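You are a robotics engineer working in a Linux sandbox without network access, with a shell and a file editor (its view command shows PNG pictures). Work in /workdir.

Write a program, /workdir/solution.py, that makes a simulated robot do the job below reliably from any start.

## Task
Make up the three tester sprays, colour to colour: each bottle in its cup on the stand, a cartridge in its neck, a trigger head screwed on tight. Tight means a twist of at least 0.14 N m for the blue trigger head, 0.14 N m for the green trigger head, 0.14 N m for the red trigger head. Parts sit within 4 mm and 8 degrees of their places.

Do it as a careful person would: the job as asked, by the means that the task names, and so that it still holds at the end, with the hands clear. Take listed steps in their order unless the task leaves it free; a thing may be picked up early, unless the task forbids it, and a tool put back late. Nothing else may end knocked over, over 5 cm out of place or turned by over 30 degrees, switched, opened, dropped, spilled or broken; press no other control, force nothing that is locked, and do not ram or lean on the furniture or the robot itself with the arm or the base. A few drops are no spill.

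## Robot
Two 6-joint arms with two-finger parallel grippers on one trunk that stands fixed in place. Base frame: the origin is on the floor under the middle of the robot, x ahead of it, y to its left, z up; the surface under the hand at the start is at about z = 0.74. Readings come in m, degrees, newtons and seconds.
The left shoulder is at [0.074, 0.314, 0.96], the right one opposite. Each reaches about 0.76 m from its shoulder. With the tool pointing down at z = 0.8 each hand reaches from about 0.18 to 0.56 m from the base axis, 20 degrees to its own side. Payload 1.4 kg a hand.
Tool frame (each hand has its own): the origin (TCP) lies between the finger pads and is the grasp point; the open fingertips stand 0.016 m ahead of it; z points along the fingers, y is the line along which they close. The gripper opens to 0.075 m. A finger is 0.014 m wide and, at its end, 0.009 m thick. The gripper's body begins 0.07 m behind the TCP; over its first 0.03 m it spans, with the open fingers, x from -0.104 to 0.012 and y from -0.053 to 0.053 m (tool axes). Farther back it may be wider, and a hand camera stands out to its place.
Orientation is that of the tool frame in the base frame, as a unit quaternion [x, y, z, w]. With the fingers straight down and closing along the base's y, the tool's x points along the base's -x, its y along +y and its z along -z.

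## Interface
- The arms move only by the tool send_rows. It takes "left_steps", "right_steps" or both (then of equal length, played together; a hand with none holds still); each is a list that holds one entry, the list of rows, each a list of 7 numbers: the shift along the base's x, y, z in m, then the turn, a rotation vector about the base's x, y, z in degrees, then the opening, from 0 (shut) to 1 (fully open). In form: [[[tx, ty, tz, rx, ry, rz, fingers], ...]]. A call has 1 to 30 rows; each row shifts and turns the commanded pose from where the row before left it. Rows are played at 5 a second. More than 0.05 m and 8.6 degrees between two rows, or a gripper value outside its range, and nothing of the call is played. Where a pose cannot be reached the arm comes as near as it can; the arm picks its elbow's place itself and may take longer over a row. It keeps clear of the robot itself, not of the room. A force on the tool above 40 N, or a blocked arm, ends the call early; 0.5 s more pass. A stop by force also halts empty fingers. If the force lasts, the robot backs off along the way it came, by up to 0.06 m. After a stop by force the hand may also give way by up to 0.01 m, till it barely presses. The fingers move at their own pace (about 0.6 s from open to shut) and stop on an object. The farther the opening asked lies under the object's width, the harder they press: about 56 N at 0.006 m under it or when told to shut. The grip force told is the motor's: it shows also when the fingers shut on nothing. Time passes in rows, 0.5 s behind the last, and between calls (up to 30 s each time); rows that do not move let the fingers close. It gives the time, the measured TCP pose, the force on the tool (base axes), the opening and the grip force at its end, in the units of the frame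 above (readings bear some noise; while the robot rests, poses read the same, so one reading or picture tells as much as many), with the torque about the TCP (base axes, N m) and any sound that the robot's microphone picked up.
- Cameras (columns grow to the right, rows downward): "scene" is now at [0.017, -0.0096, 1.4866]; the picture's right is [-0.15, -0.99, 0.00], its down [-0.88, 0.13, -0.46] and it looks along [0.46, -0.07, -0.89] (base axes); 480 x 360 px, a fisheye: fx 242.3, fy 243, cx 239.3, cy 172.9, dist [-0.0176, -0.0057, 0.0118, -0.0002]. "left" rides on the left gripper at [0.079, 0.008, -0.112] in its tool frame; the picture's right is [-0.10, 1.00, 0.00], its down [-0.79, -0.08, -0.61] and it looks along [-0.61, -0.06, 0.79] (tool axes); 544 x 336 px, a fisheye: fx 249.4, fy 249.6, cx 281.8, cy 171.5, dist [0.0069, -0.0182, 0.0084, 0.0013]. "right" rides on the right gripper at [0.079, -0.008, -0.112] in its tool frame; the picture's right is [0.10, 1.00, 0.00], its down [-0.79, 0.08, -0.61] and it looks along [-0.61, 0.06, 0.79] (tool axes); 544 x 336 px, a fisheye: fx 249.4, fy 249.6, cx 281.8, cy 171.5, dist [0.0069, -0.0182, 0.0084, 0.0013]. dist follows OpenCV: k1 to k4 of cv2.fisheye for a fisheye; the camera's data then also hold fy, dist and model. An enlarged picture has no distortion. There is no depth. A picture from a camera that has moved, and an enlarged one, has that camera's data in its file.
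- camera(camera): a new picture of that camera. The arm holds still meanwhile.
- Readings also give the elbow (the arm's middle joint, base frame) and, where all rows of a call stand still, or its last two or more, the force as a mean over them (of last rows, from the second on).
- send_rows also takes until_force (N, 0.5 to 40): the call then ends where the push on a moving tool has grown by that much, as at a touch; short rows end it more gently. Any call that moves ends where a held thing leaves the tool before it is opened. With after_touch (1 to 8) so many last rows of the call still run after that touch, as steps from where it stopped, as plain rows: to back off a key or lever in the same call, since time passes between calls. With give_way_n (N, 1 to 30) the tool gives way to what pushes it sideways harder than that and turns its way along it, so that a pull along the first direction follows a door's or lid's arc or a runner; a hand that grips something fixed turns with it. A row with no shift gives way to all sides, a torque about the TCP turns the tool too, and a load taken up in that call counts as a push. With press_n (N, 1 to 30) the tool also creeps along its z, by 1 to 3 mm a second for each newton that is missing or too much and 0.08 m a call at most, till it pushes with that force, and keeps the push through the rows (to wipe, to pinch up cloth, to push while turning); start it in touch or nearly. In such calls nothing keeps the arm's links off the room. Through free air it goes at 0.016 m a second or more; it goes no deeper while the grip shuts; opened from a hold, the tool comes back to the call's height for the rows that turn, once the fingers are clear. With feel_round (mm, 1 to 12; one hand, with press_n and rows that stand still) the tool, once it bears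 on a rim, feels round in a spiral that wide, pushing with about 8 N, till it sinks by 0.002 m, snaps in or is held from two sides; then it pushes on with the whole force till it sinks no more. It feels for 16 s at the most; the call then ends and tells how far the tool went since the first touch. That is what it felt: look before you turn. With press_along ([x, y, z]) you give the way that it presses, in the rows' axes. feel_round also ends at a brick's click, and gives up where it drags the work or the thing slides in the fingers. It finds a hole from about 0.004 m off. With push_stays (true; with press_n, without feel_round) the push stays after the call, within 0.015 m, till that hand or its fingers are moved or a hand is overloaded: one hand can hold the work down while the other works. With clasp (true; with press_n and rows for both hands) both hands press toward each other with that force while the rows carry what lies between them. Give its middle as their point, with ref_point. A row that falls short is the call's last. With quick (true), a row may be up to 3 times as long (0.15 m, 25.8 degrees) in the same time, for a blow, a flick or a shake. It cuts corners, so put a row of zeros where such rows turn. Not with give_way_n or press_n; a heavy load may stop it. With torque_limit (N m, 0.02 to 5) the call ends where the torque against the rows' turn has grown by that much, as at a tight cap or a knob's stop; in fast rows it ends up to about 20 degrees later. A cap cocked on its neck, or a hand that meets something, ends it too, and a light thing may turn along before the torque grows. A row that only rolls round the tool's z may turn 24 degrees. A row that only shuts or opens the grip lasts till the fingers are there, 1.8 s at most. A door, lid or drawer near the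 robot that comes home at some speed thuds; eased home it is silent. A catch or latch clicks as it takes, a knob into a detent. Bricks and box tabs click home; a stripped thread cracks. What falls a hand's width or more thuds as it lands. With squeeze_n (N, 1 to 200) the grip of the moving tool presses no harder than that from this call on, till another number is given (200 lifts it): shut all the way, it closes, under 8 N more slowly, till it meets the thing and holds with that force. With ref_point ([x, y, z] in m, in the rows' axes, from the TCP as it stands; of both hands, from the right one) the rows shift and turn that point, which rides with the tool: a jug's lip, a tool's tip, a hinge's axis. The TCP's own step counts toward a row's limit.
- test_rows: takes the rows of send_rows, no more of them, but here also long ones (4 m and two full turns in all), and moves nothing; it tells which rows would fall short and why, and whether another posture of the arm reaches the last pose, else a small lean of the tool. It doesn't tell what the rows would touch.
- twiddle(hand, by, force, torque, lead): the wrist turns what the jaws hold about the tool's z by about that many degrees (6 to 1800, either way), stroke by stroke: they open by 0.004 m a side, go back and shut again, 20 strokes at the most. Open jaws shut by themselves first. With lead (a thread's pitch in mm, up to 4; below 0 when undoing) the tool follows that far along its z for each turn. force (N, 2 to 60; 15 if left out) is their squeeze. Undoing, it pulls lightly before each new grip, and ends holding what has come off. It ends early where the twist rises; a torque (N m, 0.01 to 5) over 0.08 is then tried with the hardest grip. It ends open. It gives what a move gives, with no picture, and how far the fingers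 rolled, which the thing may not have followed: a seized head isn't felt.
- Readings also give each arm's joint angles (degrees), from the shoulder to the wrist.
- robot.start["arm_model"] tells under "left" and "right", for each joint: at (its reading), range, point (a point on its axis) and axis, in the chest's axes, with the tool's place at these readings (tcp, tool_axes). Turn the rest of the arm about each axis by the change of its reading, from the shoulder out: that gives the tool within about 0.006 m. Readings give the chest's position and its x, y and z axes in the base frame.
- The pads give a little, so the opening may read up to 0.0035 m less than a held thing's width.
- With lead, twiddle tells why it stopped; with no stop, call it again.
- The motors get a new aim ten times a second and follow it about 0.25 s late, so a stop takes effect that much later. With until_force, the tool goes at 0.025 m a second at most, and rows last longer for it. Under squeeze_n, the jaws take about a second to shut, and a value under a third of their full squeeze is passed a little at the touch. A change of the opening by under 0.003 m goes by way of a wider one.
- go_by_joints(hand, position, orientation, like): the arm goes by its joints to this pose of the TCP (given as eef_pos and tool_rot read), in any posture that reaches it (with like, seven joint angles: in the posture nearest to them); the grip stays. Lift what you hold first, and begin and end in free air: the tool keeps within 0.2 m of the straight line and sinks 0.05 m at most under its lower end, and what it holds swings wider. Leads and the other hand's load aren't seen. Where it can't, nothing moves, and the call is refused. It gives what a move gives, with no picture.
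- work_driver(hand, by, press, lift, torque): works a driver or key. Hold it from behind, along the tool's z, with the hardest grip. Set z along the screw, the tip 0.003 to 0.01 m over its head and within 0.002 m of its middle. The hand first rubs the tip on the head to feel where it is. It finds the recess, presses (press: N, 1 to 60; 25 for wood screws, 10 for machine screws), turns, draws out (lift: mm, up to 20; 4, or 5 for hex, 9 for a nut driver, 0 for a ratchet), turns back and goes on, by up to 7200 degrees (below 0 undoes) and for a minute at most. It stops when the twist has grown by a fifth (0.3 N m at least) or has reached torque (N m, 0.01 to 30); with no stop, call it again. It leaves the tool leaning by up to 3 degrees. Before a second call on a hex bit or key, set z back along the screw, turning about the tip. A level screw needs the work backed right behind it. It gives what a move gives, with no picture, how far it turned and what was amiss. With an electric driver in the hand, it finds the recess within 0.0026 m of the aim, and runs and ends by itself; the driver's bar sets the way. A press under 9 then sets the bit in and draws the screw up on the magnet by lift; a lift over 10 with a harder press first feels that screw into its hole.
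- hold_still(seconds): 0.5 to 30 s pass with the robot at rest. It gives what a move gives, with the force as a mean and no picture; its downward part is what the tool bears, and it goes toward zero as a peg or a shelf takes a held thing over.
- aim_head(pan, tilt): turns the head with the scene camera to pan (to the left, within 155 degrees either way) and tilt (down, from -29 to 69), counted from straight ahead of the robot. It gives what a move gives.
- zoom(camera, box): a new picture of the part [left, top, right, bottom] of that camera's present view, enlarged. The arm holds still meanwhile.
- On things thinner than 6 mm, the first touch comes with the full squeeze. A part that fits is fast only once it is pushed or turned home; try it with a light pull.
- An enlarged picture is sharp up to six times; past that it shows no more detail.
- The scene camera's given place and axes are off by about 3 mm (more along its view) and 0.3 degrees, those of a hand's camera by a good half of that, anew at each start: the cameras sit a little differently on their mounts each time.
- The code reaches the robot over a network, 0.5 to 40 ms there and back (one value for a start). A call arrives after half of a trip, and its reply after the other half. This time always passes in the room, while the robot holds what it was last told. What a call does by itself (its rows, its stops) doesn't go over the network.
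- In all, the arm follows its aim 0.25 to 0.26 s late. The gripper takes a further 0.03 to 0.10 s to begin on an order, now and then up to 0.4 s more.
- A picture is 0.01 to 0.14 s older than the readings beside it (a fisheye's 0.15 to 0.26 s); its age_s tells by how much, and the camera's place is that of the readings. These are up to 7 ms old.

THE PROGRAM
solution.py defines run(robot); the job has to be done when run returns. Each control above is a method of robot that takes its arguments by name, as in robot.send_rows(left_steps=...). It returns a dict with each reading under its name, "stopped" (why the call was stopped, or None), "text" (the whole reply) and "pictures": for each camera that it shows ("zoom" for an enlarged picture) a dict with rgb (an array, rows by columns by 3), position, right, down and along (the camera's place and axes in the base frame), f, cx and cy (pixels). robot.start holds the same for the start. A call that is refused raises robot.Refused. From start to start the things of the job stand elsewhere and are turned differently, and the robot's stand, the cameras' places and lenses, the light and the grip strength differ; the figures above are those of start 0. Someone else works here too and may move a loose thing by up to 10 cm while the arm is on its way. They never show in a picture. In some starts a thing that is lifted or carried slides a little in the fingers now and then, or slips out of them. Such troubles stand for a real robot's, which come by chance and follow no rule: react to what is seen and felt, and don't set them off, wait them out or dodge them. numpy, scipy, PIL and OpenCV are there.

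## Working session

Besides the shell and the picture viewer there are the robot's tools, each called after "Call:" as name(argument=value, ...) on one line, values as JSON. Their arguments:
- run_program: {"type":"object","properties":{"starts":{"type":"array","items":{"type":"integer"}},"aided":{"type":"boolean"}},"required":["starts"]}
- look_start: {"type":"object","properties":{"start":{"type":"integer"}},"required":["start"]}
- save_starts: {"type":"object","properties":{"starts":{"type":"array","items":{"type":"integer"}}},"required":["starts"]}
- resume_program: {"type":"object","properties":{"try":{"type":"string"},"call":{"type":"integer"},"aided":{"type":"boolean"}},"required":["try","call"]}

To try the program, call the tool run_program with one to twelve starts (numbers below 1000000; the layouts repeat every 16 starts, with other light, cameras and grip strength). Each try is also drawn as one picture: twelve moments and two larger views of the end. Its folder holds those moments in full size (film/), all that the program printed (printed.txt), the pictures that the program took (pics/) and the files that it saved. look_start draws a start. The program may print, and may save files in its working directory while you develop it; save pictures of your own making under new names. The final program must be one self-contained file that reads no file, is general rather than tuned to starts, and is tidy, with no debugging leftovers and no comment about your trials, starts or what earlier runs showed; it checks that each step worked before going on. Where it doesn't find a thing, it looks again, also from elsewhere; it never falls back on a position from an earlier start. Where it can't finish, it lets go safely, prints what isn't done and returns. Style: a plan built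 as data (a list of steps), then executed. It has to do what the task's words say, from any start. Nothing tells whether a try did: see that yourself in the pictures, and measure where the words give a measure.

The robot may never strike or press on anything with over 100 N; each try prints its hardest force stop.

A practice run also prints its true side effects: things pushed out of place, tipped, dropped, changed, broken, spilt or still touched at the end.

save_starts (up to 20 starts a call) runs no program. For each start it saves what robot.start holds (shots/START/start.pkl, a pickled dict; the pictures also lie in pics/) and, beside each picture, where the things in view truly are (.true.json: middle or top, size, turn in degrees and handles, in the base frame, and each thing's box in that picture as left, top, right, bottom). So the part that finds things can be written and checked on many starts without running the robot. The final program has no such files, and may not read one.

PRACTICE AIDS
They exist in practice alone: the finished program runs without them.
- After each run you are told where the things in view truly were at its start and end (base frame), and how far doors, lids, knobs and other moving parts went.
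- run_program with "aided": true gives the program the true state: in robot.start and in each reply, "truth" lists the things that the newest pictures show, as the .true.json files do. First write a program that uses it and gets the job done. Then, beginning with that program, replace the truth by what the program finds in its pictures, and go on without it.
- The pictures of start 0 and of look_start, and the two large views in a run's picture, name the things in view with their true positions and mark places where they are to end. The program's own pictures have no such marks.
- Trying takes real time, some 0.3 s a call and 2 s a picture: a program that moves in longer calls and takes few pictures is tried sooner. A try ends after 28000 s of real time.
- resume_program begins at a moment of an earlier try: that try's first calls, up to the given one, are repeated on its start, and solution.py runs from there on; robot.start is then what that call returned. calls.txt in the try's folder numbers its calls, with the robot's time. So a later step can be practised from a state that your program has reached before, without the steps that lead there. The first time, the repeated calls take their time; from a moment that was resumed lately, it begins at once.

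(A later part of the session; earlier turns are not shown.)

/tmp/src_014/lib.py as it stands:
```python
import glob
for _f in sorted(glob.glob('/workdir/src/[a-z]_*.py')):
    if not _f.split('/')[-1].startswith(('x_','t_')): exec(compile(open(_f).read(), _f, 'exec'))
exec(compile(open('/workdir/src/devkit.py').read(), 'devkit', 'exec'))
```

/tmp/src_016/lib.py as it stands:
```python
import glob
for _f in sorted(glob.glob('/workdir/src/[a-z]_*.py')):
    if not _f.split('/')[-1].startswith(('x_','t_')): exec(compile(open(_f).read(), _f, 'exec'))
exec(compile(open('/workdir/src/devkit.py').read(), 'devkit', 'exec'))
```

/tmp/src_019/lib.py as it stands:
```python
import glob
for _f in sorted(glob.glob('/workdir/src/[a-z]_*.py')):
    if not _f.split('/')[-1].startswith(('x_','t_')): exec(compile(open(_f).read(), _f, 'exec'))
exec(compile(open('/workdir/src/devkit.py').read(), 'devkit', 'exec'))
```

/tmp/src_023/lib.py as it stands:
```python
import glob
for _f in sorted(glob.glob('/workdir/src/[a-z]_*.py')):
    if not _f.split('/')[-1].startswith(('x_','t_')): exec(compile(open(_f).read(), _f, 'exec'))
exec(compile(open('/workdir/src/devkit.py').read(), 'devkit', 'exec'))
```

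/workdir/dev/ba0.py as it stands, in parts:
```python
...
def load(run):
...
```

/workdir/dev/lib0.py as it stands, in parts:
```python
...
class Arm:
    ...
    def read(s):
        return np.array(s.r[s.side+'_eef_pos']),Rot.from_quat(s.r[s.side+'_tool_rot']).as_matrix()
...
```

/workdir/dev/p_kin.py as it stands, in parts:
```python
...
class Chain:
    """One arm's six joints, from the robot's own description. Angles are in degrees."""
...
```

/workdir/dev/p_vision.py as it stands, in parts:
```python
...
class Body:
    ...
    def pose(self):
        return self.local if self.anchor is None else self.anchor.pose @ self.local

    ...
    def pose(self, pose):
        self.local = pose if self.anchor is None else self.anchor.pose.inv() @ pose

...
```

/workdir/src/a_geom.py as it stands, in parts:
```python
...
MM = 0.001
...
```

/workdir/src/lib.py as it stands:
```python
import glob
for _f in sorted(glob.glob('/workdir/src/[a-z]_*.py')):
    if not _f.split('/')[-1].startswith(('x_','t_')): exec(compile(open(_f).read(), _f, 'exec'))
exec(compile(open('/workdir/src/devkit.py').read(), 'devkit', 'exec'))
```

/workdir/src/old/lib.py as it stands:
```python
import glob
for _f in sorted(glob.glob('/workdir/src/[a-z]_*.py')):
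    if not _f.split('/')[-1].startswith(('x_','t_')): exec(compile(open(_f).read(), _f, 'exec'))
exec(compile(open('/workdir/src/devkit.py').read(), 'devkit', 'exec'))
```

Call:
run_program(starts=[3000,3001,3002,3003,3005,3008,3009,3010,3011,3012,3013,3014], aided=false)

```text
start 3000: the program ran to its end; ended at 703 s after 386 calls; force stops 0; side effects: none; picture: runs/024_start3000/film.png
truly, at the start (base frame, m): tester stand middle [0.449, 0.03, 0.76], turned -78.0 degrees; blue tester bottle middle [0.455, 0.353, 0.816], turned -92.0 degrees; blue cartridge middle [0.542, 0.263, 0.774], turned -92.0 degrees; green tester bottle middle [0.545, 0.351, 0.816], turned -92.0 degrees; green cartridge middle [0.362, 0.268, 0.774], turned -92.0 degrees; red tester bottle middle [0.365, 0.356, 0.816], turned -92.0 degrees; red cartridge middle [0.452, 0.265, 0.774], turned -92.0 degrees; blue trigger head middle [0.535, -0.27, 0.836], turned -2.0 degrees; green trigger head middle [0.445, -0.267, 0.836], turned -2.0 degrees; red trigger head middle [0.355, -0.265, 0.836], turned -2.0 degrees; sprayer board middle [0.446, -0.256, 0.796], turned -92.0 degrees; blue dishcloth middle [0.381, -0.602, 0.753]; shelf divider middle [0.36, 0.547, 0.775], turned 0.0 degrees; yellow tray middle [0.58, -0.602, 0.752], turned -90.0 degrees; shelf divider middle [0.41, 0.547, 0.775], turned 0.0 degrees; shelf divider middle [0.46, 0.547, 0.775], turned 0.0 degrees
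truly, at the end (base frame, m): tester stand middle [0.449, 0.03, 0.76], turned -78.0 degrees; blue tester bottle middle [0.428, 0.147, 0.817], turned -82.0 degrees; blue cartridge middle [0.427, 0.147, 0.869], turned -98.0 degrees; green tester bottle middle [0.453, 0.031, 0.817], turned -83.0 degrees; green cartridge middle [0.452, 0.031, 0.869], turned -123.0 degrees; red tester bottle middle [0.479, -0.084, 0.817], turned -82.0 degrees; red cartridge middle [0.479, -0.084, 0.869], turned -72.0 degrees; blue trigger head middle [0.43, 0.158, 0.855], turned 168.0 degrees; green trigger head middle [0.458, 0.042, 0.855], turned 158.0 degrees; red trigger head middle [0.468, -0.08, 0.855], turned -110.0 degrees; sprayer board middle [0.446, -0.255, 0.796], turned -92.0 degrees; bottle board middle [0.453, 0.316, 0.756], turned -92.0 degrees; shelf divider middle [0.36, 0.547, 0.775], turned 0.0 degrees; shelf divider middle [0.41, 0.547, 0.775], turned 0.0 degrees; shelf divider middle [0.46, 0.547, 0.775], turned 0.0 degrees; divider holder middle [0.46, 0.547, 0.75], turned -90.0 degrees
All three sprays are made up.
real time 1491 {'send_rows': 843, 'camera': 181, 'zoom': 112} cpu 166

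start 3001: the program ran to its end; ended at 762 s after 427 calls; force stops 0; side effects: none; picture: runs/024_start3001/film.png
truly, at the start (base frame, m): tester stand middle [0.424, 0.042, 0.76], turned -98.0 degrees; blue tester bottle middle [0.46, 0.353, 0.816], turned -90.0 degrees; blue cartridge middle [0.55, 0.265, 0.774], turned -90.0 degrees; green tester bottle middle [0.55, 0.353, 0.816], turned -90.0 degrees; green cartridge middle [0.37, 0.265, 0.774], turned -90.0 degrees; red tester bottle middle [0.37, 0.353, 0.816], turned -90.0 degrees; red cartridge middle [0.46, 0.265, 0.774], turned -90.0 degrees; blue trigger head middle [0.545, -0.25, 0.836], turned 6.0 degrees; green trigger head middle [0.455, -0.26, 0.836], turned 6.0 degrees; red trigger head middle [0.366, -0.269, 0.836], turned 6.0 degrees; sprayer board middle [0.454, -0.248, 0.796], turned -84.0 degrees; blue dishcloth middle [0.381, -0.602, 0.753]; shelf divider middle [0.36, 0.547, 0.775], turned 0.0 degrees; yellow tray middle [0.58, -0.602, 0.752], turned -90.0 degrees; shelf divider middle [0.41, 0.547, 0.775], turned 0.0 degrees; bath cleaner card middle [0.294, 0.724, 0.778], turned -90.0 degrees
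truly, at the end (base frame, m): tester stand middle [0.402, 0.041, 0.76], turned -117.0 degrees; blue tester bottle middle [0.461, 0.145, 0.817], turned -119.0 degrees; blue cartridge middle [0.46, 0.145, 0.869], turned -129.0 degrees; green tester bottle middle [0.407, 0.04, 0.817], turned -120.0 degrees; green cartridge middle [0.406, 0.039, 0.869], turned -137.0 degrees; red tester bottle middle [0.353, -0.065, 0.817], turned -117.0 degrees; red cartridge middle [0.355, -0.065, 0.869], turned -87.0 degrees; blue trigger head middle [0.451, 0.14, 0.855], turned -62.0 degrees; green trigger head middle [0.416, 0.047, 0.855], turned 130.0 degrees; red trigger head middle [0.366, -0.269, 0.836], turned 6.0 degrees; sprayer board middle [0.455, -0.249, 0.796], turned -84.0 degrees; bottle board middle [0.46, 0.315, 0.756], turned -90.0 degrees; shelf divider middle [0.36, 0.547, 0.775], turned 0.0 degrees; shelf divider middle [0.41, 0.547, 0.775], turned 0.0 degrees; shelf divider middle [0.46, 0.547, 0.775], turned 0.0 degrees; divider holder middle [0.46, 0.547, 0.75], turned -90.0 degrees
tighten: the right arm stopped in row 8 (right hand): the held thing left the tool; the commanded pose is now the measured one
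transfer: the left arm cannot reach [0.3  0.29 1.03]
transfer: the left arm cannot reach [0.3  0.29 1.03]
transfer: the left arm cannot reach [0.3  0.29 1.03]
transfer: the left arm cannot reach [0.3  0.29 1.03]
Not done: red head on its bottle, red head tight
real time 1643 {'send_rows': 853, 'camera': 208, 'zoom': 157} cpu 196

start 3002: the program ran to its end; ended at 786 s after 431 calls; force stops 0; side effects: none; picture: runs/024_start3002/film.png
truly, at the start (base frame, m): tester stand middle [0.463, 0.027, 0.76], turned -98.0 degrees; blue tester bottle middle [0.46, 0.353, 0.816], turned -90.0 degrees; blue cartridge middle [0.55, 0.265, 0.774], turned -90.0 degrees; green tester bottle middle [0.55, 0.353, 0.816], turned -90.0 degrees; green cartridge middle [0.37, 0.265, 0.774], turned -90.0 degrees; red tester bottle middle [0.37, 0.353, 0.816], turned -90.0 degrees; red cartridge middle [0.46, 0.265, 0.774], turned -90.0 degrees; blue trigger head middle [0.533, -0.27, 0.836], turned 22.0 degrees; green trigger head middle [0.449, -0.303, 0.836], turned 22.0 degrees; red trigger head middle [0.366, -0.337, 0.836], turned 22.0 degrees; blue dishcloth middle [0.381, -0.602, 0.753]; sprayer board middle [0.445, -0.293, 0.796], turned -68.0 degrees; yellow tray middle [0.58, -0.602, 0.752], turned -90.0 degrees; shelf divider middle [0.36, 0.547, 0.775], turned 0.0 degrees; shelf divider middle [0.41, 0.547, 0.775], turned 0.0 degrees; bath cleaner card middle [0.294, 0.724, 0.778], turned -90.0 degrees
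truly, at the end (base frame, m): tester stand middle [0.463, 0.027, 0.76], turned -98.0 degrees; blue tester bottle middle [0.485, 0.144, 0.817], turned -103.0 degrees; blue cartridge middle [0.485, 0.143, 0.869], turned -111.0 degrees; green tester bottle middle [0.468, 0.027, 0.817], turned -104.0 degrees; green cartridge middle [0.467, 0.028, 0.869], turned -135.0 degrees; red tester bottle middle [0.45, -0.09, 0.817], turned -104.0 degrees; red cartridge middle [0.449, -0.09, 0.869], turned -134.0 degrees; blue trigger head middle [0.479, 0.134, 0.855], turned -31.0 degrees; green trigger head middle [0.463, 0.017, 0.855], turned -27.0 degrees; red trigger head middle [0.442, -0.098, 0.855], turned -44.0 degrees; sprayer board middle [0.445, -0.293, 0.796], turned -68.0 degrees; bottle board middle [0.46, 0.315, 0.756], turned -90.0 degrees; shelf divider middle [0.36, 0.547, 0.775], turned 0.0 degrees; shelf divider middle [0.41, 0.547, 0.775], turned 0.0 degrees; shelf divider middle [0.46, 0.547, 0.775], turned 0.0 degrees; divider holder middle [0.46, 0.547, 0.75], turned -90.0 degrees
All three sprays are made up.
real time 1620 {'send_rows': 956, 'camera': 186, 'zoom': 107} cpu 184

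start 3003: the program ran to its end; ended at 737 s after 413 calls; force stops 0; side effects: none; picture: runs/024_start3003/film.png
truly, at the start (base frame, m): tester stand middle [0.437, 0.025, 0.76], turned -89.0 degrees; blue tester bottle middle [0.46, 0.353, 0.816], turned -90.0 degrees; blue cartridge middle [0.55, 0.265, 0.774], turned -90.0 degrees; green tester bottle middle [0.55, 0.353, 0.816], turned -90.0 degrees; green cartridge middle [0.37, 0.265, 0.774], turned -90.0 degrees; red tester bottle middle [0.37, 0.353, 0.816], turned -90.0 degrees; red cartridge middle [0.46, 0.265, 0.774], turned -90.0 degrees; blue trigger head middle [0.537, -0.285, 0.836], turned -9.0 degrees; green trigger head middle [0.448, -0.27, 0.836], turned -9.0 degrees; red trigger head middle [0.359, -0.255, 0.836], turned -9.0 degrees; sprayer board middle [0.45, -0.259, 0.796], turned -99.0 degrees; blue dishcloth middle [0.381, -0.602, 0.753]; shelf divider middle [0.36, 0.547, 0.775], turned 0.0 degrees; yellow tray middle [0.58, -0.602, 0.752], turned -90.0 degrees; shelf divider middle [0.41, 0.547, 0.775], turned 0.0 degrees; bath cleaner card middle [0.294, 0.724, 0.778], turned -90.0 degrees
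truly, at the end (base frame, m): tester stand middle [0.437, 0.025, 0.76], turned -89.0 degrees; blue tester bottle middle [0.44, 0.144, 0.817], turned -94.0 degrees; blue cartridge middle [0.44, 0.143, 0.869], turned -122.0 degrees; green tester bottle middle [0.442, 0.026, 0.817], turned -94.0 degrees; green cartridge middle [0.441, 0.026, 0.869], turned -121.0 degrees; red tester bottle middle [0.444, -0.092, 0.817], turned -93.0 degrees; red cartridge middle [0.443, -0.093, 0.869], turned 163.0 degrees; blue trigger head middle [0.445, 0.154, 0.855], turned 155.0 degrees; green trigger head middle [0.448, 0.035, 0.855], turned 144.0 degrees; red trigger head middle [0.447, -0.082, 0.855], turned 159.0 degrees; sprayer board middle [0.452, -0.259, 0.796], turned -99.0 degrees; bottle board middle [0.46, 0.315, 0.756], turned -90.0 degrees; shelf divider middle [0.36, 0.547, 0.775], turned 0.0 degrees; shelf divider middle [0.41, 0.547, 0.775], turned 0.0 degrees; shelf divider middle [0.46, 0.547, 0.775], turned 0.0 degrees; divider holder middle [0.46, 0.547, 0.75], turned -90.0 degrees
All three sprays are made up.
real time 1576 {'send_rows': 883, 'camera': 188, 'zoom': 113} cpu 172

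start 3005: the program ran to its end; ended at 752 s after 427 calls; force stops 0; side effects: none; picture: runs/024_start3005/film.png
truly, at the start (base frame, m): tester stand middle [0.439, 0.041, 0.76], turned -86.0 degrees; blue tester bottle middle [0.46, 0.353, 0.816], turned -90.0 degrees; blue cartridge middle [0.55, 0.265, 0.774], turned -90.0 degrees; green tester bottle middle [0.55, 0.353, 0.816], turned -90.0 degrees; green cartridge middle [0.37, 0.265, 0.774], turned -90.0 degrees; red tester bottle middle [0.37, 0.353, 0.816], turned -90.0 degrees; red cartridge middle [0.46, 0.265, 0.774], turned -90.0 degrees; blue trigger head middle [0.527, -0.264, 0.836], turned 3.0 degrees; green trigger head middle [0.437, -0.269, 0.836], turned 3.0 degrees; red trigger head middle [0.348, -0.273, 0.836], turned 3.0 degrees; sprayer board middle [0.437, -0.257, 0.796], turned -87.0 degrees; blue dishcloth middle [0.381, -0.602, 0.753]; shelf divider middle [0.36, 0.547, 0.775], turned 0.0 degrees; yellow tray middle [0.58, -0.602, 0.752], turned -90.0 degrees; shelf divider middle [0.41, 0.547, 0.775], turned 0.0 degrees; bath cleaner card middle [0.294, 0.724, 0.778], turned -90.0 degrees
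truly, at the end (base frame, m): tester stand middle [0.439, 0.041, 0.76], turned -86.0 degrees; blue tester bottle middle [0.436, 0.159, 0.817], turned -91.0 degrees; blue cartridge middle [0.437, 0.16, 0.869], turned -117.0 degrees; green tester bottle middle [0.444, 0.042, 0.817], turned -90.0 degrees; green cartridge middle [0.443, 0.042, 0.869], turned -120.0 degrees; red tester bottle middle [0.451, -0.076, 0.817], turned -91.0 degrees; red cartridge middle [0.452, -0.076, 0.869], turned -65.0 degrees; blue trigger head middle [0.428, 0.151, 0.855], turned -43.0 degrees; green trigger head middle [0.449, 0.051, 0.855], turned 150.0 degrees; red trigger head middle [0.441, -0.073, 0.855], turned -108.0 degrees; sprayer board middle [0.437, -0.256, 0.796], turned -87.0 degrees; bottle board middle [0.46, 0.316, 0.756], turned -90.0 degrees; shelf divider middle [0.36, 0.547, 0.775], turned 0.0 degrees; shelf divider middle [0.41, 0.547, 0.775], turned 0.0 degrees; shelf divider middle [0.46, 0.547, 0.775], turned 0.0 degrees; divider holder middle [0.46, 0.547, 0.75], turned -90.0 degrees
All three sprays are made up.
real time 1595 {'send_rows': 924, 'camera': 191, 'zoom': 116} cpu 163

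start 3008: the program ran to its end; ended at 671 s after 367 calls; force stops 0; side effects: none; picture: runs/024_start3008/film.png
truly, at the start (base frame, m): tester stand middle [0.421, 0.043, 0.76], turned -101.0 degrees; blue tester bottle middle [0.46, 0.353, 0.816], turned -90.0 degrees; blue cartridge middle [0.55, 0.265, 0.774], turned -90.0 degrees; green tester bottle middle [0.55, 0.353, 0.816], turned -90.0 degrees; green cartridge middle [0.37, 0.265, 0.774], turned -90.0 degrees; red tester bottle middle [0.37, 0.353, 0.816], turned -90.0 degrees; red cartridge middle [0.46, 0.265, 0.774], turned -90.0 degrees; blue trigger head middle [0.552, -0.302, 0.836], turned 5.0 degrees; green trigger head middle [0.462, -0.309, 0.836], turned 5.0 degrees; red trigger head middle [0.373, -0.316, 0.836], turned 5.0 degrees; sprayer board middle [0.461, -0.298, 0.796], turned -85.0 degrees; shelf divider middle [0.36, 0.547, 0.775], turned 0.0 degrees; shelf divider middle [0.41, 0.547, 0.775], turned 0.0 degrees; shelf divider middle [0.46, 0.547, 0.775], turned 0.0 degrees; bath cleaner card middle [0.294, 0.724, 0.778], turned -90.0 degrees; divider holder middle [0.46, 0.547, 0.75], turned -90.0 degrees
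truly, at the end (base frame, m): tester stand middle [0.42, 0.043, 0.76], turned -102.0 degrees; blue tester bottle middle [0.449, 0.158, 0.817], turned -106.0 degrees; blue cartridge middle [0.449, 0.158, 0.869], turned -129.0 degrees; green tester bottle middle [0.425, 0.042, 0.817], turned -107.0 degrees; green cartridge middle [0.424, 0.043, 0.869], turned -113.0 degrees; red tester bottle middle [0.402, -0.073, 0.817], turned -105.0 degrees; red cartridge middle [0.401, -0.073, 0.869], turned -59.0 degrees; blue trigger head middle [0.44, 0.152, 0.855], turned -56.0 degrees; green trigger head middle [0.419, 0.033, 0.855], turned -38.0 degrees; red trigger head middle [0.395, -0.083, 0.855], turned -35.0 degrees; sprayer board middle [0.462, -0.298, 0.796], turned -85.0 degrees; bottle board middle [0.46, 0.315, 0.756], turned -90.0 degrees; shelf divider middle [0.36, 0.547, 0.775], turned 0.0 degrees; shelf divider middle [0.41, 0.547, 0.775], turned 0.0 degrees; shelf divider middle [0.46, 0.547, 0.775], turned 0.0 degrees; divider holder middle [0.46, 0.547, 0.75], turned -90.0 degrees
All three sprays are made up.
real time 1475 {'send_rows': 860, 'camera': 172, 'zoom': 103} cpu 149

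start 3009: the program ran to its end; ended at 712 s after 384 calls; force stops 0; side effects: none; picture: runs/024_start3009/film.png
truly, at the start (base frame, m): tester stand middle [0.451, -0.002, 0.76], turned -81.0 degrees; blue tester bottle middle [0.449, 0.354, 0.816], turned -96.0 degrees; blue cartridge middle [0.53, 0.257, 0.774], turned -96.0 degrees; green tester bottle middle [0.539, 0.345, 0.816], turned -96.0 degrees; green cartridge middle [0.351, 0.275, 0.774], turned -96.0 degrees; red tester bottle middle [0.36, 0.363, 0.816], turned -96.0 degrees; red cartridge middle [0.441, 0.266, 0.774], turned -96.0 degrees; blue trigger head middle [0.526, -0.287, 0.836], turned 2.0 degrees; green trigger head middle [0.436, -0.29, 0.836], turned 2.0 degrees; red trigger head middle [0.346, -0.293, 0.836], turned 2.0 degrees; sprayer board middle [0.436, -0.279, 0.796], turned -88.0 degrees; blue dishcloth middle [0.381, -0.602, 0.753]; shelf divider middle [0.36, 0.547, 0.775], turned 0.0 degrees; yellow tray middle [0.58, -0.602, 0.752], turned -90.0 degrees; shelf divider middle [0.41, 0.547, 0.775], turned 0.0 degrees; bath cleaner card middle [0.294, 0.724, 0.778], turned -90.0 degrees
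truly, at the end (base frame, m): tester stand middle [0.45, -0.003, 0.76], turned -82.0 degrees; blue tester bottle middle [0.438, 0.115, 0.817], turned -86.0 degrees; blue cartridge middle [0.437, 0.115, 0.869], turned -116.0 degrees; green tester bottle middle [0.455, -0.002, 0.817], turned -86.0 degrees; green cartridge middle [0.455, -0.002, 0.869], turned -119.0 degrees; red tester bottle middle [0.473, -0.118, 0.817], turned -85.0 degrees; red cartridge middle [0.472, -0.118, 0.869], turned 164.0 degrees; blue trigger head middle [0.443, 0.125, 0.855], turned 155.0 degrees; green trigger head middle [0.46, 0.008, 0.855], turned 155.0 degrees; red trigger head middle [0.477, -0.108, 0.855], turned 156.0 degrees; sprayer board middle [0.436, -0.279, 0.796], turned -88.0 degrees; bottle board middle [0.446, 0.316, 0.756], turned -96.0 degrees; shelf divider middle [0.36, 0.547, 0.775], turned 0.0 degrees; shelf divider middle [0.41, 0.547, 0.775], turned 0.0 degrees; shelf divider middle [0.46, 0.547, 0.775], turned 0.0 degrees; divider holder middle [0.46, 0.547, 0.75], turned -90.0 degrees
All three sprays are made up.
real time 1538 {'send_rows': 867, 'camera': 178, 'zoom': 109} cpu 176

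start 3010: the program ran to its end; ended at 758 s after 433 calls; force stops 0; side effects: none; picture: runs/024_start3010/film.png
truly, at the start (base frame, m): tester stand middle [0.452, 0.046, 0.76], turned -93.0 degrees; blue tester bottle middle [0.464, 0.353, 0.816], turned -91.0 degrees; blue cartridge middle [0.553, 0.264, 0.774], turned -91.0 degrees; green tester bottle middle [0.554, 0.352, 0.816], turned -91.0 degrees; green cartridge middle [0.373, 0.267, 0.774], turned -91.0 degrees; red tester bottle middle [0.374, 0.355, 0.816], turned -91.0 degrees; red cartridge middle [0.463, 0.265, 0.774], turned -91.0 degrees; blue trigger head middle [0.537, -0.262, 0.836], turned -10.0 degrees; green trigger head middle [0.448, -0.247, 0.836], turned -10.0 degrees; red trigger head middle [0.359, -0.232, 0.836], turned -10.0 degrees; sprayer board middle [0.45, -0.236, 0.796], turned -100.0 degrees; blue dishcloth middle [0.381, -0.602, 0.753]; yellow tray middle [0.58, -0.602, 0.752], turned -90.0 degrees; bottle board middle [0.463, 0.315, 0.756], turned -91.0 degrees; shelf divider middle [0.36, 0.547, 0.775], turned 0.0 degrees; shelf divider middle [0.41, 0.547, 0.775], turned 0.0 degrees
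truly, at the end (base frame, m): tester stand middle [0.422, 0.051, 0.76], turned -129.0 degrees; blue tester bottle middle [0.501, 0.139, 0.817], turned -129.0 degrees; blue cartridge middle [0.501, 0.138, 0.869], turned -154.0 degrees; green tester bottle middle [0.426, 0.048, 0.817], turned -134.0 degrees; green cartridge middle [0.426, 0.049, 0.869], turned -142.0 degrees; red tester bottle middle [0.352, -0.044, 0.817], turned -128.0 degrees; red cartridge middle [0.353, -0.044, 0.869], turned -80.0 degrees; blue trigger head middle [0.51, 0.145, 0.855], turned 120.0 degrees; green trigger head middle [0.437, 0.051, 0.855], turned 105.0 degrees; red trigger head middle [0.359, -0.232, 0.836], turned -10.0 degrees; sprayer board middle [0.45, -0.236, 0.796], turned -100.0 degrees; bottle board middle [0.463, 0.315, 0.756], turned -91.0 degrees; shelf divider middle [0.36, 0.547, 0.775], turned 0.0 degrees; shelf divider middle [0.41, 0.547, 0.775], turned 0.0 degrees; shelf divider middle [0.46, 0.547, 0.775], turned 0.0 degrees; divider holder middle [0.46, 0.547, 0.75], turned -90.0 degrees
tighten: the right arm stopped in row 5 (right hand): the held thing left the tool; the commanded pose is now the measured one
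tighten: the stand is not seen where it should be
transfer: the left arm cannot reach [0.3  0.29 1.03]
transfer: the left arm cannot reach [0.3  0.29 1.03]
transfer: the left arm cannot reach [0.3  0.29 1.03]
transfer: the left arm cannot reach [0.3  0.29 1.03]
Not done: red head on its bottle, red head tight
real time 1679 {'send_rows': 883, 'camera': 215, 'zoom': 168} cpu 193

start 3011: the program ran to its end; ended at 821 s after 448 calls; force stops 0; side effects: none; picture: runs/024_start3011/film.png
truly, at the start (base frame, m): tester stand middle [0.451, 0.027, 0.76], turned -114.0 degrees; blue tester bottle middle [0.46, 0.353, 0.816], turned -90.0 degrees; blue cartridge middle [0.55, 0.265, 0.774], turned -90.0 degrees; green tester bottle middle [0.55, 0.353, 0.816], turned -90.0 degrees; green cartridge middle [0.37, 0.265, 0.774], turned -90.0 degrees; red tester bottle middle [0.37, 0.353, 0.816], turned -90.0 degrees; red cartridge middle [0.46, 0.265, 0.774], turned -90.0 degrees; blue trigger head middle [0.545, -0.297, 0.836], turned 5.0 degrees; green trigger head middle [0.456, -0.305, 0.836], turned 5.0 degrees; red trigger head middle [0.366, -0.314, 0.836], turned 5.0 degrees; sprayer board middle [0.455, -0.294, 0.796], turned -85.0 degrees; shelf divider middle [0.36, 0.547, 0.775], turned 0.0 degrees; tester leaflet middle [0.741, -0.02, 0.873], turned -84.0 degrees; shelf divider middle [0.41, 0.547, 0.775], turned 0.0 degrees; bath cleaner card middle [0.294, 0.724, 0.778], turned -90.0 degrees; shelf divider middle [0.46, 0.547, 0.775], turned 0.0 degrees
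truly, at the end (base frame, m): tester stand middle [0.408, 0.049, 0.76], turned -141.0 degrees; blue tester bottle middle [0.503, 0.119, 0.817], turned -142.0 degrees; blue cartridge middle [0.503, 0.118, 0.869], turned -117.0 degrees; green tester bottle middle [0.411, 0.045, 0.817], turned -147.0 degrees; green cartridge middle [0.412, 0.045, 0.869], turned -157.0 degrees; red tester bottle middle [0.319, -0.029, 0.817], turned -140.0 degrees; red cartridge middle [0.319, -0.03, 0.869], turned -162.0 degrees; blue trigger head middle [0.492, 0.117, 0.855], turned -76.0 degrees; green trigger head middle [0.4, 0.043, 0.855], turned -79.0 degrees; red trigger head middle [0.366, -0.314, 0.836], turned 5.0 degrees; sprayer board middle [0.455, -0.295, 0.796], turned -85.0 degrees; bottle board middle [0.459, 0.315, 0.756], turned -90.0 degrees; shelf divider middle [0.36, 0.547, 0.775], turned 0.0 degrees; shelf divider middle [0.41, 0.547, 0.775], turned 0.0 degrees; shelf divider middle [0.46, 0.547, 0.775], turned 0.0 degrees; divider holder middle [0.46, 0.547, 0.75], turned -90.0 degrees
tighten: the stand is not seen where it should be
transfer: the left arm cannot reach [0.3  0.29 1.03]
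transfer: the left arm cannot reach [0.3  0.29 1.03]
transfer: the left arm cannot reach [0.3  0.29 1.03]
transfer: the left arm cannot reach [0.3  0.29 1.03]
Not done: red head on its bottle, red head tight
real time 1826 {'send_rows': 974, 'camera': 213, 'zoom': 155} cpu 241

start 3012: the program ran to its end; ended at 754 s after 408 calls; force stops 0; side effects: none; picture: runs/024_start3012/film.png
truly, at the start (base frame, m): tester stand middle [0.442, 0.005, 0.76], turned -72.0 degrees; blue tester bottle middle [0.453, 0.354, 0.816], turned -90.0 degrees; blue cartridge middle [0.543, 0.266, 0.774], turned -90.0 degrees; green tester bottle middle [0.543, 0.354, 0.816], turned -90.0 degrees; green cartridge middle [0.363, 0.266, 0.774], turned -90.0 degrees; red tester bottle middle [0.363, 0.354, 0.816], turned -90.0 degrees; red cartridge middle [0.453, 0.266, 0.774], turned -90.0 degrees; blue trigger head middle [0.546, -0.284, 0.836], turned -5.0 degrees; green trigger head middle [0.456, -0.276, 0.836], turned -5.0 degrees; red trigger head middle [0.366, -0.269, 0.836], turned -5.0 degrees; sprayer board middle [0.457, -0.265, 0.796], turned -95.0 degrees; blue dishcloth middle [0.381, -0.602, 0.753]; shelf divider middle [0.36, 0.547, 0.775], turned 0.0 degrees; yellow tray middle [0.58, -0.602, 0.752], turned -90.0 degrees; shelf divider middle [0.41, 0.547, 0.775], turned 0.0 degrees; shelf divider middle [0.46, 0.547, 0.775], turned 0.0 degrees
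truly, at the end (base frame, m): tester stand middle [0.443, 0.005, 0.76], turned -72.0 degrees; blue tester bottle middle [0.41, 0.119, 0.817], turned -76.0 degrees; blue cartridge middle [0.41, 0.119, 0.869], turned -123.0 degrees; green tester bottle middle [0.447, 0.007, 0.817], turned -76.0 degrees; green cartridge middle [0.447, 0.007, 0.869], turned -109.0 degrees; red tester bottle middle [0.484, -0.105, 0.817], turned -77.0 degrees; red cartridge middle [0.483, -0.106, 0.869], turned -97.0 degrees; blue trigger head middle [0.411, 0.13, 0.855], turned 177.0 degrees; green trigger head middle [0.452, 0.017, 0.855], turned 156.0 degrees; red trigger head middle [0.491, -0.097, 0.855], turned 143.0 degrees; sprayer board middle [0.457, -0.266, 0.796], turned -95.0 degrees; bottle board middle [0.452, 0.316, 0.756], turned -90.0 degrees; shelf divider middle [0.36, 0.547, 0.775], turned 0.0 degrees; shelf divider middle [0.41, 0.547, 0.775], turned 0.0 degrees; shelf divider middle [0.46, 0.547, 0.775], turned 0.0 degrees; divider holder middle [0.46, 0.547, 0.75], turned -90.0 degrees
All three sprays are made up.
real time 1651 {'send_rows': 910, 'camera': 190, 'zoom': 110} cpu 206

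start 3013: the program ran to its end; ended at 772 s after 435 calls; force stops 0; side effects: none; picture: runs/024_start3013/film.png
truly, at the start (base frame, m): tester stand middle [0.455, 0.04, 0.76], turned -86.0 degrees; blue tester bottle middle [0.46, 0.353, 0.816], turned -90.0 degrees; blue cartridge middle [0.55, 0.265, 0.774], turned -90.0 degrees; green tester bottle middle [0.55, 0.353, 0.816], turned -90.0 degrees; green cartridge middle [0.37, 0.265, 0.774], turned -90.0 degrees; red tester bottle middle [0.37, 0.353, 0.816], turned -90.0 degrees; red cartridge middle [0.46, 0.265, 0.774], turned -90.0 degrees; blue trigger head middle [0.53, -0.242, 0.836], turned 10.0 degrees; green trigger head middle [0.441, -0.258, 0.836], turned 10.0 degrees; red trigger head middle [0.353, -0.274, 0.836], turned 10.0 degrees; sprayer board middle [0.439, -0.247, 0.796], turned -80.0 degrees; blue dishcloth middle [0.381, -0.602, 0.753]; yellow tray middle [0.58, -0.602, 0.752], turned -90.0 degrees; bottle board middle [0.46, 0.315, 0.756], turned -90.0 degrees; shelf divider middle [0.36, 0.547, 0.775], turned 0.0 degrees; shelf divider middle [0.41, 0.547, 0.775], turned 0.0 degrees
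truly, at the end (base frame, m): tester stand middle [0.455, 0.04, 0.76], turned -86.0 degrees; blue tester bottle middle [0.452, 0.159, 0.817], turned -91.0 degrees; blue cartridge middle [0.452, 0.159, 0.869], turned -74.0 degrees; green tester bottle middle [0.461, 0.041, 0.817], turned -90.0 degrees; green cartridge middle [0.461, 0.041, 0.869], turned -106.0 degrees; red tester bottle middle [0.469, -0.077, 0.817], turned -91.0 degrees; red cartridge middle [0.469, -0.076, 0.869], turned -54.0 degrees; blue trigger head middle [0.454, 0.17, 0.855], turned 168.0 degrees; green trigger head middle [0.45, 0.039, 0.855], turned -77.0 degrees; red trigger head middle [0.458, -0.073, 0.855], turned -108.0 degrees; sprayer board middle [0.437, -0.244, 0.796], turned -80.0 degrees; bottle board middle [0.459, 0.317, 0.756], turned -90.0 degrees; shelf divider middle [0.36, 0.547, 0.775], turned 0.0 degrees; shelf divider middle [0.41, 0.547, 0.775], turned 0.0 degrees; shelf divider middle [0.46, 0.547, 0.775], turned 0.0 degrees; divider holder middle [0.46, 0.547, 0.75], turned -90.0 degrees
All three sprays are made up.
real time 1701 {'send_rows': 982, 'camera': 203, 'zoom': 126} cpu 185

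start 3014: the program ran to its end; ended at 782 s after 431 calls; force stops 0; side effects: none; picture: runs/024_start3014/film.png
truly, at the start (base frame, m): tester stand middle [0.461, 0.021, 0.76], turned -98.0 degrees; blue tester bottle middle [0.443, 0.352, 0.816], turned -100.0 degrees; blue cartridge middle [0.517, 0.251, 0.774], turned -100.0 degrees; green tester bottle middle [0.532, 0.337, 0.816], turned -100.0 degrees; green cartridge middle [0.34, 0.28, 0.774], turned -100.0 degrees; red tester bottle middle [0.354, 0.367, 0.816], turned -100.0 degrees; red cartridge middle [0.428, 0.265, 0.774], turned -100.0 degrees; blue trigger head middle [0.542, -0.285, 0.836], turned -8.0 degrees; green trigger head middle [0.452, -0.273, 0.836], turned -8.0 degrees; red trigger head middle [0.363, -0.262, 0.836], turned -8.0 degrees; sprayer board middle [0.454, -0.262, 0.796], turned -98.0 degrees; blue dishcloth middle [0.381, -0.602, 0.753]; yellow tray middle [0.58, -0.602, 0.752], turned -90.0 degrees; bottle board middle [0.437, 0.315, 0.756], turned -100.0 degrees; shelf divider middle [0.36, 0.547, 0.775], turned 0.0 degrees; shelf divider middle [0.41, 0.547, 0.775], turned 0.0 degrees
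truly, at the end (base frame, m): tester stand middle [0.461, 0.021, 0.76], turned -98.0 degrees; blue tester bottle middle [0.483, 0.137, 0.817], turned -103.0 degrees; blue cartridge middle [0.483, 0.137, 0.869], turned -27.0 degrees; green tester bottle middle [0.466, 0.02, 0.817], turned -103.0 degrees; green cartridge middle [0.466, 0.021, 0.869], turned -162.0 degrees; red tester bottle middle [0.45, -0.096, 0.817], turned -103.0 degrees; red cartridge middle [0.449, -0.097, 0.869], turned -143.0 degrees; blue trigger head middle [0.487, 0.148, 0.855], turned 158.0 degrees; green trigger head middle [0.474, 0.028, 0.855], turned 137.0 degrees; red trigger head middle [0.452, -0.086, 0.855], turned 168.0 degrees; sprayer board middle [0.454, -0.263, 0.796], turned -97.0 degrees; bottle board middle [0.436, 0.315, 0.756], turned -99.0 degrees; shelf divider middle [0.36, 0.547, 0.775], turned 0.0 degrees; shelf divider middle [0.41, 0.547, 0.775], turned 0.0 degrees; shelf divider middle [0.46, 0.547, 0.775], turned 0.0 degrees; divider holder middle [0.46, 0.547, 0.75], turned -90.0 degrees
All three sprays are made up.
real time 1670 {'send_rows': 952, 'camera': 196, 'zoom': 114} cpu 183
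```

```bash
cd /workdir/runs; for s in 3001 3010 3011; do echo == $s; awk '/STEP 9/,/STEP 10/' 024_start$s/notes.txt | grep -E "stroke|turned|!|TROUBLE|try stand|at grip" | cut -c1-150; done; echo; grep -h -B9 -E "turned .* [1-9] \[" 024_*/notes.txt | grep -E "stroke|turned .* [1-9] \[" | tr -d '[]' | awk '/stroke/{s=$2" h"$3" t"$4" l"$5} /turned/{print s,$2,$6,$NF; s="first"}' | sort | tr '\n' ';'
```

```text
== 3001
    stroke left [-39.  28.   0.] done 100
    at grip [ 0.2  -1.12  3.99  0.07 -0.17  0.48]
    turned 80 of 80, all 180 0 [-0.19 -1.64  5.48] [-4.6, 1.6, 0.7] 0.04
    stroke right [61. 38.  0.] done 180
    at grip [ 0.88 -0.39  1.57 -0.04  0.03 -0.23]
    turned 95 of 95, all 274 0 [-0.81  1.43  1.75] [-1.5, -2.7, 1.1] 0.09
    stroke left [-33.  28.   0.] done 274
    at grip [ 0.44 -0.31  1.32  0.07 -0.1   0.32]
    turned 85 of 85, all 359 0 [-0.32 -0.66  2.45] [-9.8, 3.7, -0.5] 0.04
    stroke right [62. 28.  0.] done 359
    at grip [ 1.17 -1.24 -0.99  0.05 -0.15 -0.47]
    turned 94 of 95, all 453 0 [-1.77  0.84  1.  ] [-5.8, -10.0, -0.1] 0.12
    stroke left [-32.  18.   0.] done 453
    at grip [-1.4  -0.58  1.71  0.14 -0.04  0.49]
    turned 84 of 85, all 537 0 [2.68 1.16 1.72] [-9.7, 4.6, -0.3] 0.3
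    stroke right [64. 28.  0.] done 537
    at grip [ 0.02 -0.29  1.59 -0.27 -0.06 -0.26]
    ! stopped in row 8 (right hand): the held thing left the tool; the commanded pose is now the measured one
    TROUBLE tighten the right arm stopped in row 8 (right hand): the held thing left the tool; the commanded pose is now the measured one
    try stand [404.11  46.35 740.29] yaw -117 match 0.83 
    stroke right [40. 28.  0.] done 537
    at grip [ 0.32  0.23 -0.69  0.07 -0.27  0.96]
    ! stopped in row 11 (right hand): the torque grew by the amount asked; the commanded pose is now the measured one
    turned 9 of 80, all 547 1 [0. 0. 0.] [2.7, 1.3, 1.1] 0.4
== 3010
    stroke left [-38.  28.   0.] done 94
    at grip [ 0.1  -0.6   2.13 -0.05  0.04  0.46]
    turned 70 of 70, all 164 0 [-0.35 -0.48  2.01] [-10.2, 4.3, 0.0] 0.07
    stroke right [72. 48.  0.] done 164
    at grip [ 0.62 -2.05  1.53 -0.1   0.    0.02]
    turned 99 of 100, all 264 0 [-1.02 -0.77  1.81] [-4.6, -9.2, -0.3] 0.1
    stroke left [-28.  28.   0.] done 264
    at grip [-0.67 -1.51  1.51 -0.19  0.17  0.12]
    turned 85 of 85, all 348 0 [-2.17 -1.89  1.67] [-10.4, 3.6, -0.5] 0.08
    stroke right [70. 48.  0.] done 348
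    at grip [ 0.94 -2.11  1.2  -0.32 -0.45 -0.1 ]
    turned 100 of 100, all 448 0 [-0.67 -1.31  3.55] [-4.9, -9.9, -0.9] 0.07
    stroke left [-30.  28.   0.] done 448
    at grip [-0.87 -1.8   1.31 -0.19 -0.03  0.25]
    turned 79 of 80, all 528 0 [-1.54 -1.09  1.8 ] [-8.7, 3.5, -0.2] 0.2
    stroke right [70. 28.  0.] done 528
    at grip [-0.49 -0.46  1.2  -0.09  0.11 -0.13]
    turned 70 of 85, all 598 0 [-16.08  -0.8    4.52] [-6.0, -10.0, -1.1] 2.52
    ! stopped in row 5 (right hand): the held thing left the tool; the commanded pose is now the measured one
    TROUBLE tighten the right arm stopped in row 5 (right hand): the held thing left the tool; the commanded pose is now the measured one
    try stand [435.86  47.9  740.29] yaw -106 match 0.86 
    stroke right [40. 28.  0.] done 598
    at grip [-2.02 -2.42 -6.71 -1.73  0.06 -0.28]
    turned 52 of 65, all 650 0 [-15.56   6.35  -1.35] [-5.4, -7.9, -6.4] 2.08
    stroke left [-13.  28.   0.] done 650
    TROUBLE tighten the stand is not seen where it should be
    try stand [430.26  44.14 740.29] yaw -123 match 0.42 
    try stand [420.6   55.82 740.  ] yaw -129 match 0.87 
    stroke right [21. 28.  0.] done 650
    at grip [-2.32 -1.68 -4.28 -1.03  0.42 -0.01]
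    ! stopped in row 6 (right hand): the torque grew by the amount asked; the commanded pose is now the measured one
    turned 7 of 50, all 657 1 [0. 0. 0.] [0.5, 1.9, 0.5] 0.2
== 3011
    stroke left [-32.  38.   0.] done 75
    at grip [ 1.23  1.64  1.75 -0.02 -0.21  0.5 ]
    turned 80 of 80, all 156 0 [ 1.66 -0.51  1.6 ] [-10.0, 2.8, 0.0] 0.09
    stroke right [68. 48.  0.] done 156
    at grip [-0.46 -1.28  0.07 -0.19 -0.37  0.15]
    turned 100 of 100, all 255 0 [-1.8   0.04  0.96] [-7.1, -9.3, -1.6] 0.06
    stroke left [-32.  38.   0.] done 255
    at grip [-0.23  1.94  1.73 -0.21 -0.23  0.47]
    turned 80 of 80, all 336 0 [2.56 1.25 1.63] [-10.1, 3.7, 0.3] 0.08
    stroke right [68. 48.  0.] done 336
    at grip [-0.75 -0.09  0.91 -0.17 -0.36  0.34]
    turned 100 of 100, all 436 0 [-0.4   0.17  2.89] [-4.0, -9.6, -1.2] 0.09
    stroke left [-32.  38.   0.] done 436
    at grip [-0.52  0.31  0.94 -0.02  0.2  -0.32]
    turned 79 of 80, all 516 0 [1.91 0.73 1.68] [-10.8, 3.1, -0.7] 0.09
    stroke right [68. 28.  0.] done 516
    at grip [-0.41 -0.06  0.72  0.03 -0.06 -0.35]
    turned 76 of 90, all 592 0 [-31.25  23.03   2.57] [-9.5, -9.4, -0.2] 2.3
    stroke left [-8. 28.  0.] done 592
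    TROUBLE tighten the stand is not seen where it should be
    try stand [447.21  25.37 740.23] yaw -124 match 0.22 
    try stand [413.09  53.25 740.  ] yaw -141 match 0.89 
    stroke left [11. 28.  0.] done 592
    at grip [ 0.38 -0.25  1.3  -0.   -0.04  0.35]
    ! stopped in row 5 (left hand): the torque grew by the amount asked; the commanded pose is now the measured one
    turned 2 of 140, all 594 1 [0. 0. 0.] [-1.9, 1.6, 0.8] 0.14

left h11. t28. l0. 2 594 0.14;left h24. t8. l0. 152 544 0.12;left h32. t8. l0. 144 542 0.16;left h38. t8. l0. 154 543 0.24;left h38. t8. l0. 155 545 0.16;left h40. t8. l0. 135 544 0.18;left h41. t8. l0. 145 544 0.18;left h41. t8. l0. 145 545 0.21;left h42. t28. l0. 11 548 0.32;left h43. t8. l0. 177 553 0.16;left h48. t28. l0. 7 546 0.16;left h51. t8. l0. 172 545 0.13;right h114. t28. l0. 53 546 0.39;right h123. t18. l4. 44 534 0.01;right h124. t8. l0. 71 545 0.12;right h129. t8. l4. 71 553 0.45;right h133. t18. l0. 88 553 0.61;right h21. t28. l0. 7 657 0.2;right h40. t28. l0. 9 547 0.4;right h52. t28. l0. 2 547 0.18;right h61. t38. l0. 52 547 0.36;right h64. t28. l0. 5 553 0.25;right h70. t28. l0. 26 551 0.17;right h70. t28. l0. 6 545 0.18;right h71. t28. l0. 14 548 0.18;right h74. t28. l0. 12 541 -0.04;right h74. t48. l0. 8 545 0.26;right h79. t48. l0. 22 545 0.27;right h83. t58. l0. 49 546 0.49;right h90. t28. l0. 111 544 0.12;right h90. t28. l0. 111 544 0.14;right h91. t8. l0. 111 544 0.12;right h94. t28. l0. 50 551 0.11;
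```

```bash
cd /workdir/src; cat > t_stroke.py <<'EOF'
exec(open('/workdir/src/lib.py').read())
np.set_printoptions(precision=1)
for run in sys.argv[1:]:
  st,log=pickle.load(open(f'../runs/{run}/log.pkl','rb')); ch={s:Chain(st['arm_model'][s]) for s in ('left','right')}
  marks={int(l.split()[1]):int(l.split()[-1]) for l in open(f'/workdir/runs/{run}/notes.txt') if 'STEP' in l}
  print(run); prev=None
  for i,(n,kw,r) in enumerate(log):
    if n!='send_rows': continue
    if marks[9]<=i<marks.get(10,1e9) and 'torque_limit' in kw:
        s='left' if 'left_steps' in kw else 'right'; rows=np.array(kw[s+'_steps'][0]); k=len(rows)
        q0,q=(np.array(x[s+'_joint angles'])[ch[s].moving] for x in (prev,r)); P0,P=ch[s].pose(q0),ch[s].pose(q)
        print(i,s[0],k,'cmd %.0f got %.0f'%(rows[:,5].sum(),P.heading-P0.heading),'q',q,'dq',q-q0,'F',prev[s+'_force'],r[s+'_force'],'T',prev[s+'_ft_torque'],r[s+'_ft_torque'],'gap %.1f'%(r[s+'_finger_gap']/MM),(r['stopped'] or '')[:60])
    prev=r
EOF
python3 t_stroke.py 024_start3001 024_start3010 024_start3011
```

```text
024_start3001
302 l 14 cmd -81 got -80 q [ 27.7  44.4  51.7  86.5  59.1 -91.8] dq [ -5.4  19.9 -33.4  41.3 -26.7 -86.6] F [-5.3, 3.7, 0.5] [-4.6, 1.6, 0.7] T [-0.07, -0.07, -0.06] [0.04, -0.03, 0.04] gap 22.6 
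310 r 16 cmd -93 got -93 q [ 53.8  51.9  38.7  81.5 128.3  88.2] dq [ 11.8  28.3 -50.   55.1  48.9 100.9] F [-5.1, -5.7, 0.5] [-1.5, -2.7, 1.1] T [0.11, -0.04, 0.11] [0.05, 0.21, 0.09] gap 22.7 
318 l 15 cmd -85 got -85 q [ 27.6  43.3  54.5  84.2  59.3 -90.9] dq [ -6.   18.9 -31.5  39.7 -29.4 -91.3] F [-3.3, 2.6, -0.6] [-9.8, 3.7, -0.5] T [-0.06, -0.04, -0.04] [0.01, -0.05, 0.04] gap 22.8 
326 r 16 cmd -93 got -93 q [ 50.3  51.5  37.7  81.2 118.5  83.8] dq [  7.1  19.1 -34.6  37.7  36.   97.7] F [-6.6, -7.0, -0.2] [-5.8, -10.0, -0.1] T [0.12, -0.1, 0.04] [0.02, 0.1, 0.12] gap 22.4 
334 l 27 cmd -85 got -84 q [ 31.3  44.   52.7  84.3  69.8 -85.3] dq [ -2.4   9.9 -16.9  22.7 -18.7 -86.3] F [-5.3, 4.0, -0.1] [-9.7, 4.6, -0.3] T [-0.06, 0.02, -0.07] [0.03, -0.1, 0.3] gap 22.8 
342 r 30 cmd -72 got -57 q [ 50.6  39.1  59.4  60.8 110.5  42.5] dq [  7.4   6.9 -13.2  17.2  28.8  58.4] F [-5.1, -6.8, 0.0] [-5.3, -10.1, 0.7] T [0.06, -0.05, 0.15] [-0.11, 0.21, 2.61] gap 32.7 
343 r 10 cmd -22 got -26 q [ 51.9  45.7  45.1  77.  116.5  72.1] dq [  1.3   6.6 -14.3  16.2   6.   29.6] F [-5.3, -10.1, 0.7] [4.5, 9.2, 7.0] T [-0.11, 0.21, 2.61] [-0.11, 0.02, -0.06] gap 0.0 stopped in row 8 (right hand): the held thing left the tool;
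368 r 30 cmd -71 got -9 q [48.9 28.8 77.9 41.7 99.6 16.8] dq [ 2.   1.8 -3.3  3.3  6.1  9.3] F [-5.0, -4.7, -1.0] [2.7, 1.3, 1.1] T [-0.06, -0.14, 0.02] [0.22, 0.26, 0.4] gap 23.2 stopped in row 11 (right hand): the torque grew by the amoun
024_start3010
275 l 12 cmd -72 got -71 q [ 27.3  48.1  46.   82.3  62.7 -83.5] dq [ -4.9  18.6 -32.5  36.7 -25.3 -74.7] F [-4.1, 3.5, 0.8] [-10.2, 4.3, 0.0] T [-0.03, -0.05, -0.03] [0.07, -0.1, 0.07] gap 22.5 
283 r 18 cmd -101 got -100 q [ 52.1  51.2  45.9  70.3 135.6  80. ] dq [ 18.2  23.9 -43.4  49.7  73.8 102.9] F [-5.3, -3.8, -0.3] [-4.6, -9.2, -0.3] T [0.08, 0.0, 0.03] [0.07, 0.12, 0.1] gap 22.4 
291 l 15 cmd -87 got -85 q [ 27.4  49.3  44.2  84.3  62.5 -86.1] dq [ -6.1  19.7 -34.5  38.9 -31.8 -89.6] F [-5.4, 4.6, 0.3] [-10.4, 3.6, -0.5] T [-0.11, -0.03, -0.05] [0.03, -0.05, 0.08] gap 22.4 
299 r 18 cmd -101 got -101 q [ 52.2  54.7  39.3  76.3 136.5  83.7] dq [ 17.7  28.1 -51.4  57.9  72.5 104.5] F [-6.1, -4.4, 0.3] [-4.9, -9.9, -0.9] T [0.11, -0.07, 0.01] [0.08, 0.09, 0.07] gap 23.0 
307 l 24 cmd -82 got -80 q [ 27.3  48.4  46.3  82.6  62.5 -85.4] dq [ -5.8  19.2 -33.5  38.3 -29.5 -84.3] F [-4.0, 3.3, -0.7] [-8.7, 3.5, -0.2] T [-0.08, -0.06, -0.05] [0.04, -0.06, 0.2] gap 22.9 
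315 r 30 cmd -72 got -58 q [ 45.1  46.   50.2  62.5 104.6  34.9] dq [ 6.7  3.3 -6.7  7.8 30.  58.3] F [-5.2, -4.6, 0.4] [-5.7, -9.1, -0.2] T [0.07, -0.07, 0.12] [0.12, 0.24, 2.42] gap 31.0 
316 r 6 cmd -12 got -12 q [ 46.3  51.7  39.4  72.9 110.3  47.6] dq [  1.2   5.7 -10.8  10.4   5.7  12.7] F [-5.7, -9.1, -0.2] [-6.0, -10.0, -1.1] T [0.12, 0.24, 2.42] [-0.1, 0.09, 2.52] gap 35.6 
345 r 28 cmd -64 got -52 q [ 48.5  53.8  36.7  79.1 114.4  63.6] dq [  6.2  17.6 -33.3  33.1  23.   55.6] F [-6.0, -3.2, -0.3] [-5.4, -7.9, -6.4] T [0.15, 0.04, 0.05] [-0.36, -0.23, 2.08] gap 33.7 
374 r 22 cmd -51 got -7 q [ 46.6  37.8  66.2  52.  103.9  35.2] dq [ 0.7  2.1 -3.8  3.6  3.3  7. ] F [-4.9, -5.6, 0.6] [0.5, 1.9, 0.5] T [0.01, -0.13, 0.01] [0.05, 0.08, 0.2] gap 22.9 stopped in row 6 (right hand): the torque grew by the amount
024_start3011
319 l 14 cmd -84 got -82 q [ 26.4  49.5  45.   82.3  53.9 -86.9] dq [ -9.   27.5 -47.4  53.9 -40.7 -88.3] F [-4.0, 2.8, 0.6] [-10.0, 2.8, 0.0] T [-0.05, -0.06, -0.08] [0.0, -0.13, 0.09] gap 22.5 
327 r 17 cmd -100 got -99 q [ 51.2  52.6  43.   77.2 138.7  81.1] dq [ 18.2  27.1 -49.5  56.7  72.6 104.5] F [-5.6, -3.9, 0.8] [-7.1, -9.3, -1.6] T [0.14, 0.0, 0.03] [0.07, 0.11, 0.06] gap 23.0 
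335 l 14 cmd -84 got -82 q [ 26.3  49.6  45.1  82.4  54.2 -87. ] dq [ -9.3  27.7 -47.7  53.9 -40.4 -88.6] F [-4.6, 2.6, 0.5] [-10.1, 3.7, 0.3] T [-0.04, -0.08, -0.06] [0.03, -0.13, 0.08] gap 22.6 
343 r 17 cmd -100 got -100 q [ 51.1  53.   42.1  77.7 138.9  81.6] dq [ 17.9  27.4 -50.1  57.   72.9 105.1] F [-5.5, -3.9, 0.3] [-4.0, -9.6, -1.2] T [0.09, 0.06, 0.01] [0.09, 0.08, 0.09] gap 22.4 
351 l 20 cmd -81 got -81 q [ 26.3  50.6  43.4  83.9  54.  -88.1] dq [ -9.1  28.5 -49.4  55.8 -39.1 -87.8] F [-5.1, 3.8, -0.1] [-10.8, 3.1, -0.7] T [0.0, -0.09, 0.05] [0.06, -0.09, 0.09] gap 22.7 
359 r 30 cmd -72 got -59 q [ 44.1  44.7  52.1  64.4 104.7  35.3] dq [ 6.9  3.4 -7.   8.1 27.2 60.6] F [-3.3, -3.9, -0.3] [-7.0, -10.9, 0.1] T [0.11, 0.0, 0.08] [0.66, 0.68, 2.3] gap 25.5 
360 r 8 cmd -17 got -17 q [ 46.   53.9  34.5  80.  107.9  54.7] dq [  1.9   9.2 -17.6  15.6   3.2  19.4] F [-7.0, -10.9, 0.1] [-9.5, -9.4, -0.2] T [0.66, 0.68, 2.3] [0.93, 0.41, 2.3] gap 27.2 
389 l 30 cmd -75 got -2 q [ 40.8  24.7  84.6  52.  112.4  44.7] dq [-0.1 -1.4  2.1 -2.3 -0.9 -2.6] F [-6.0, 3.6, 0.6] [-1.9, 1.6, 0.8] T [0.03, -0.01, -0.02] [0.12, 0.12, 0.14] gap 22.5 stopped in row 5 (left hand): the torque grew by the amount 
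```

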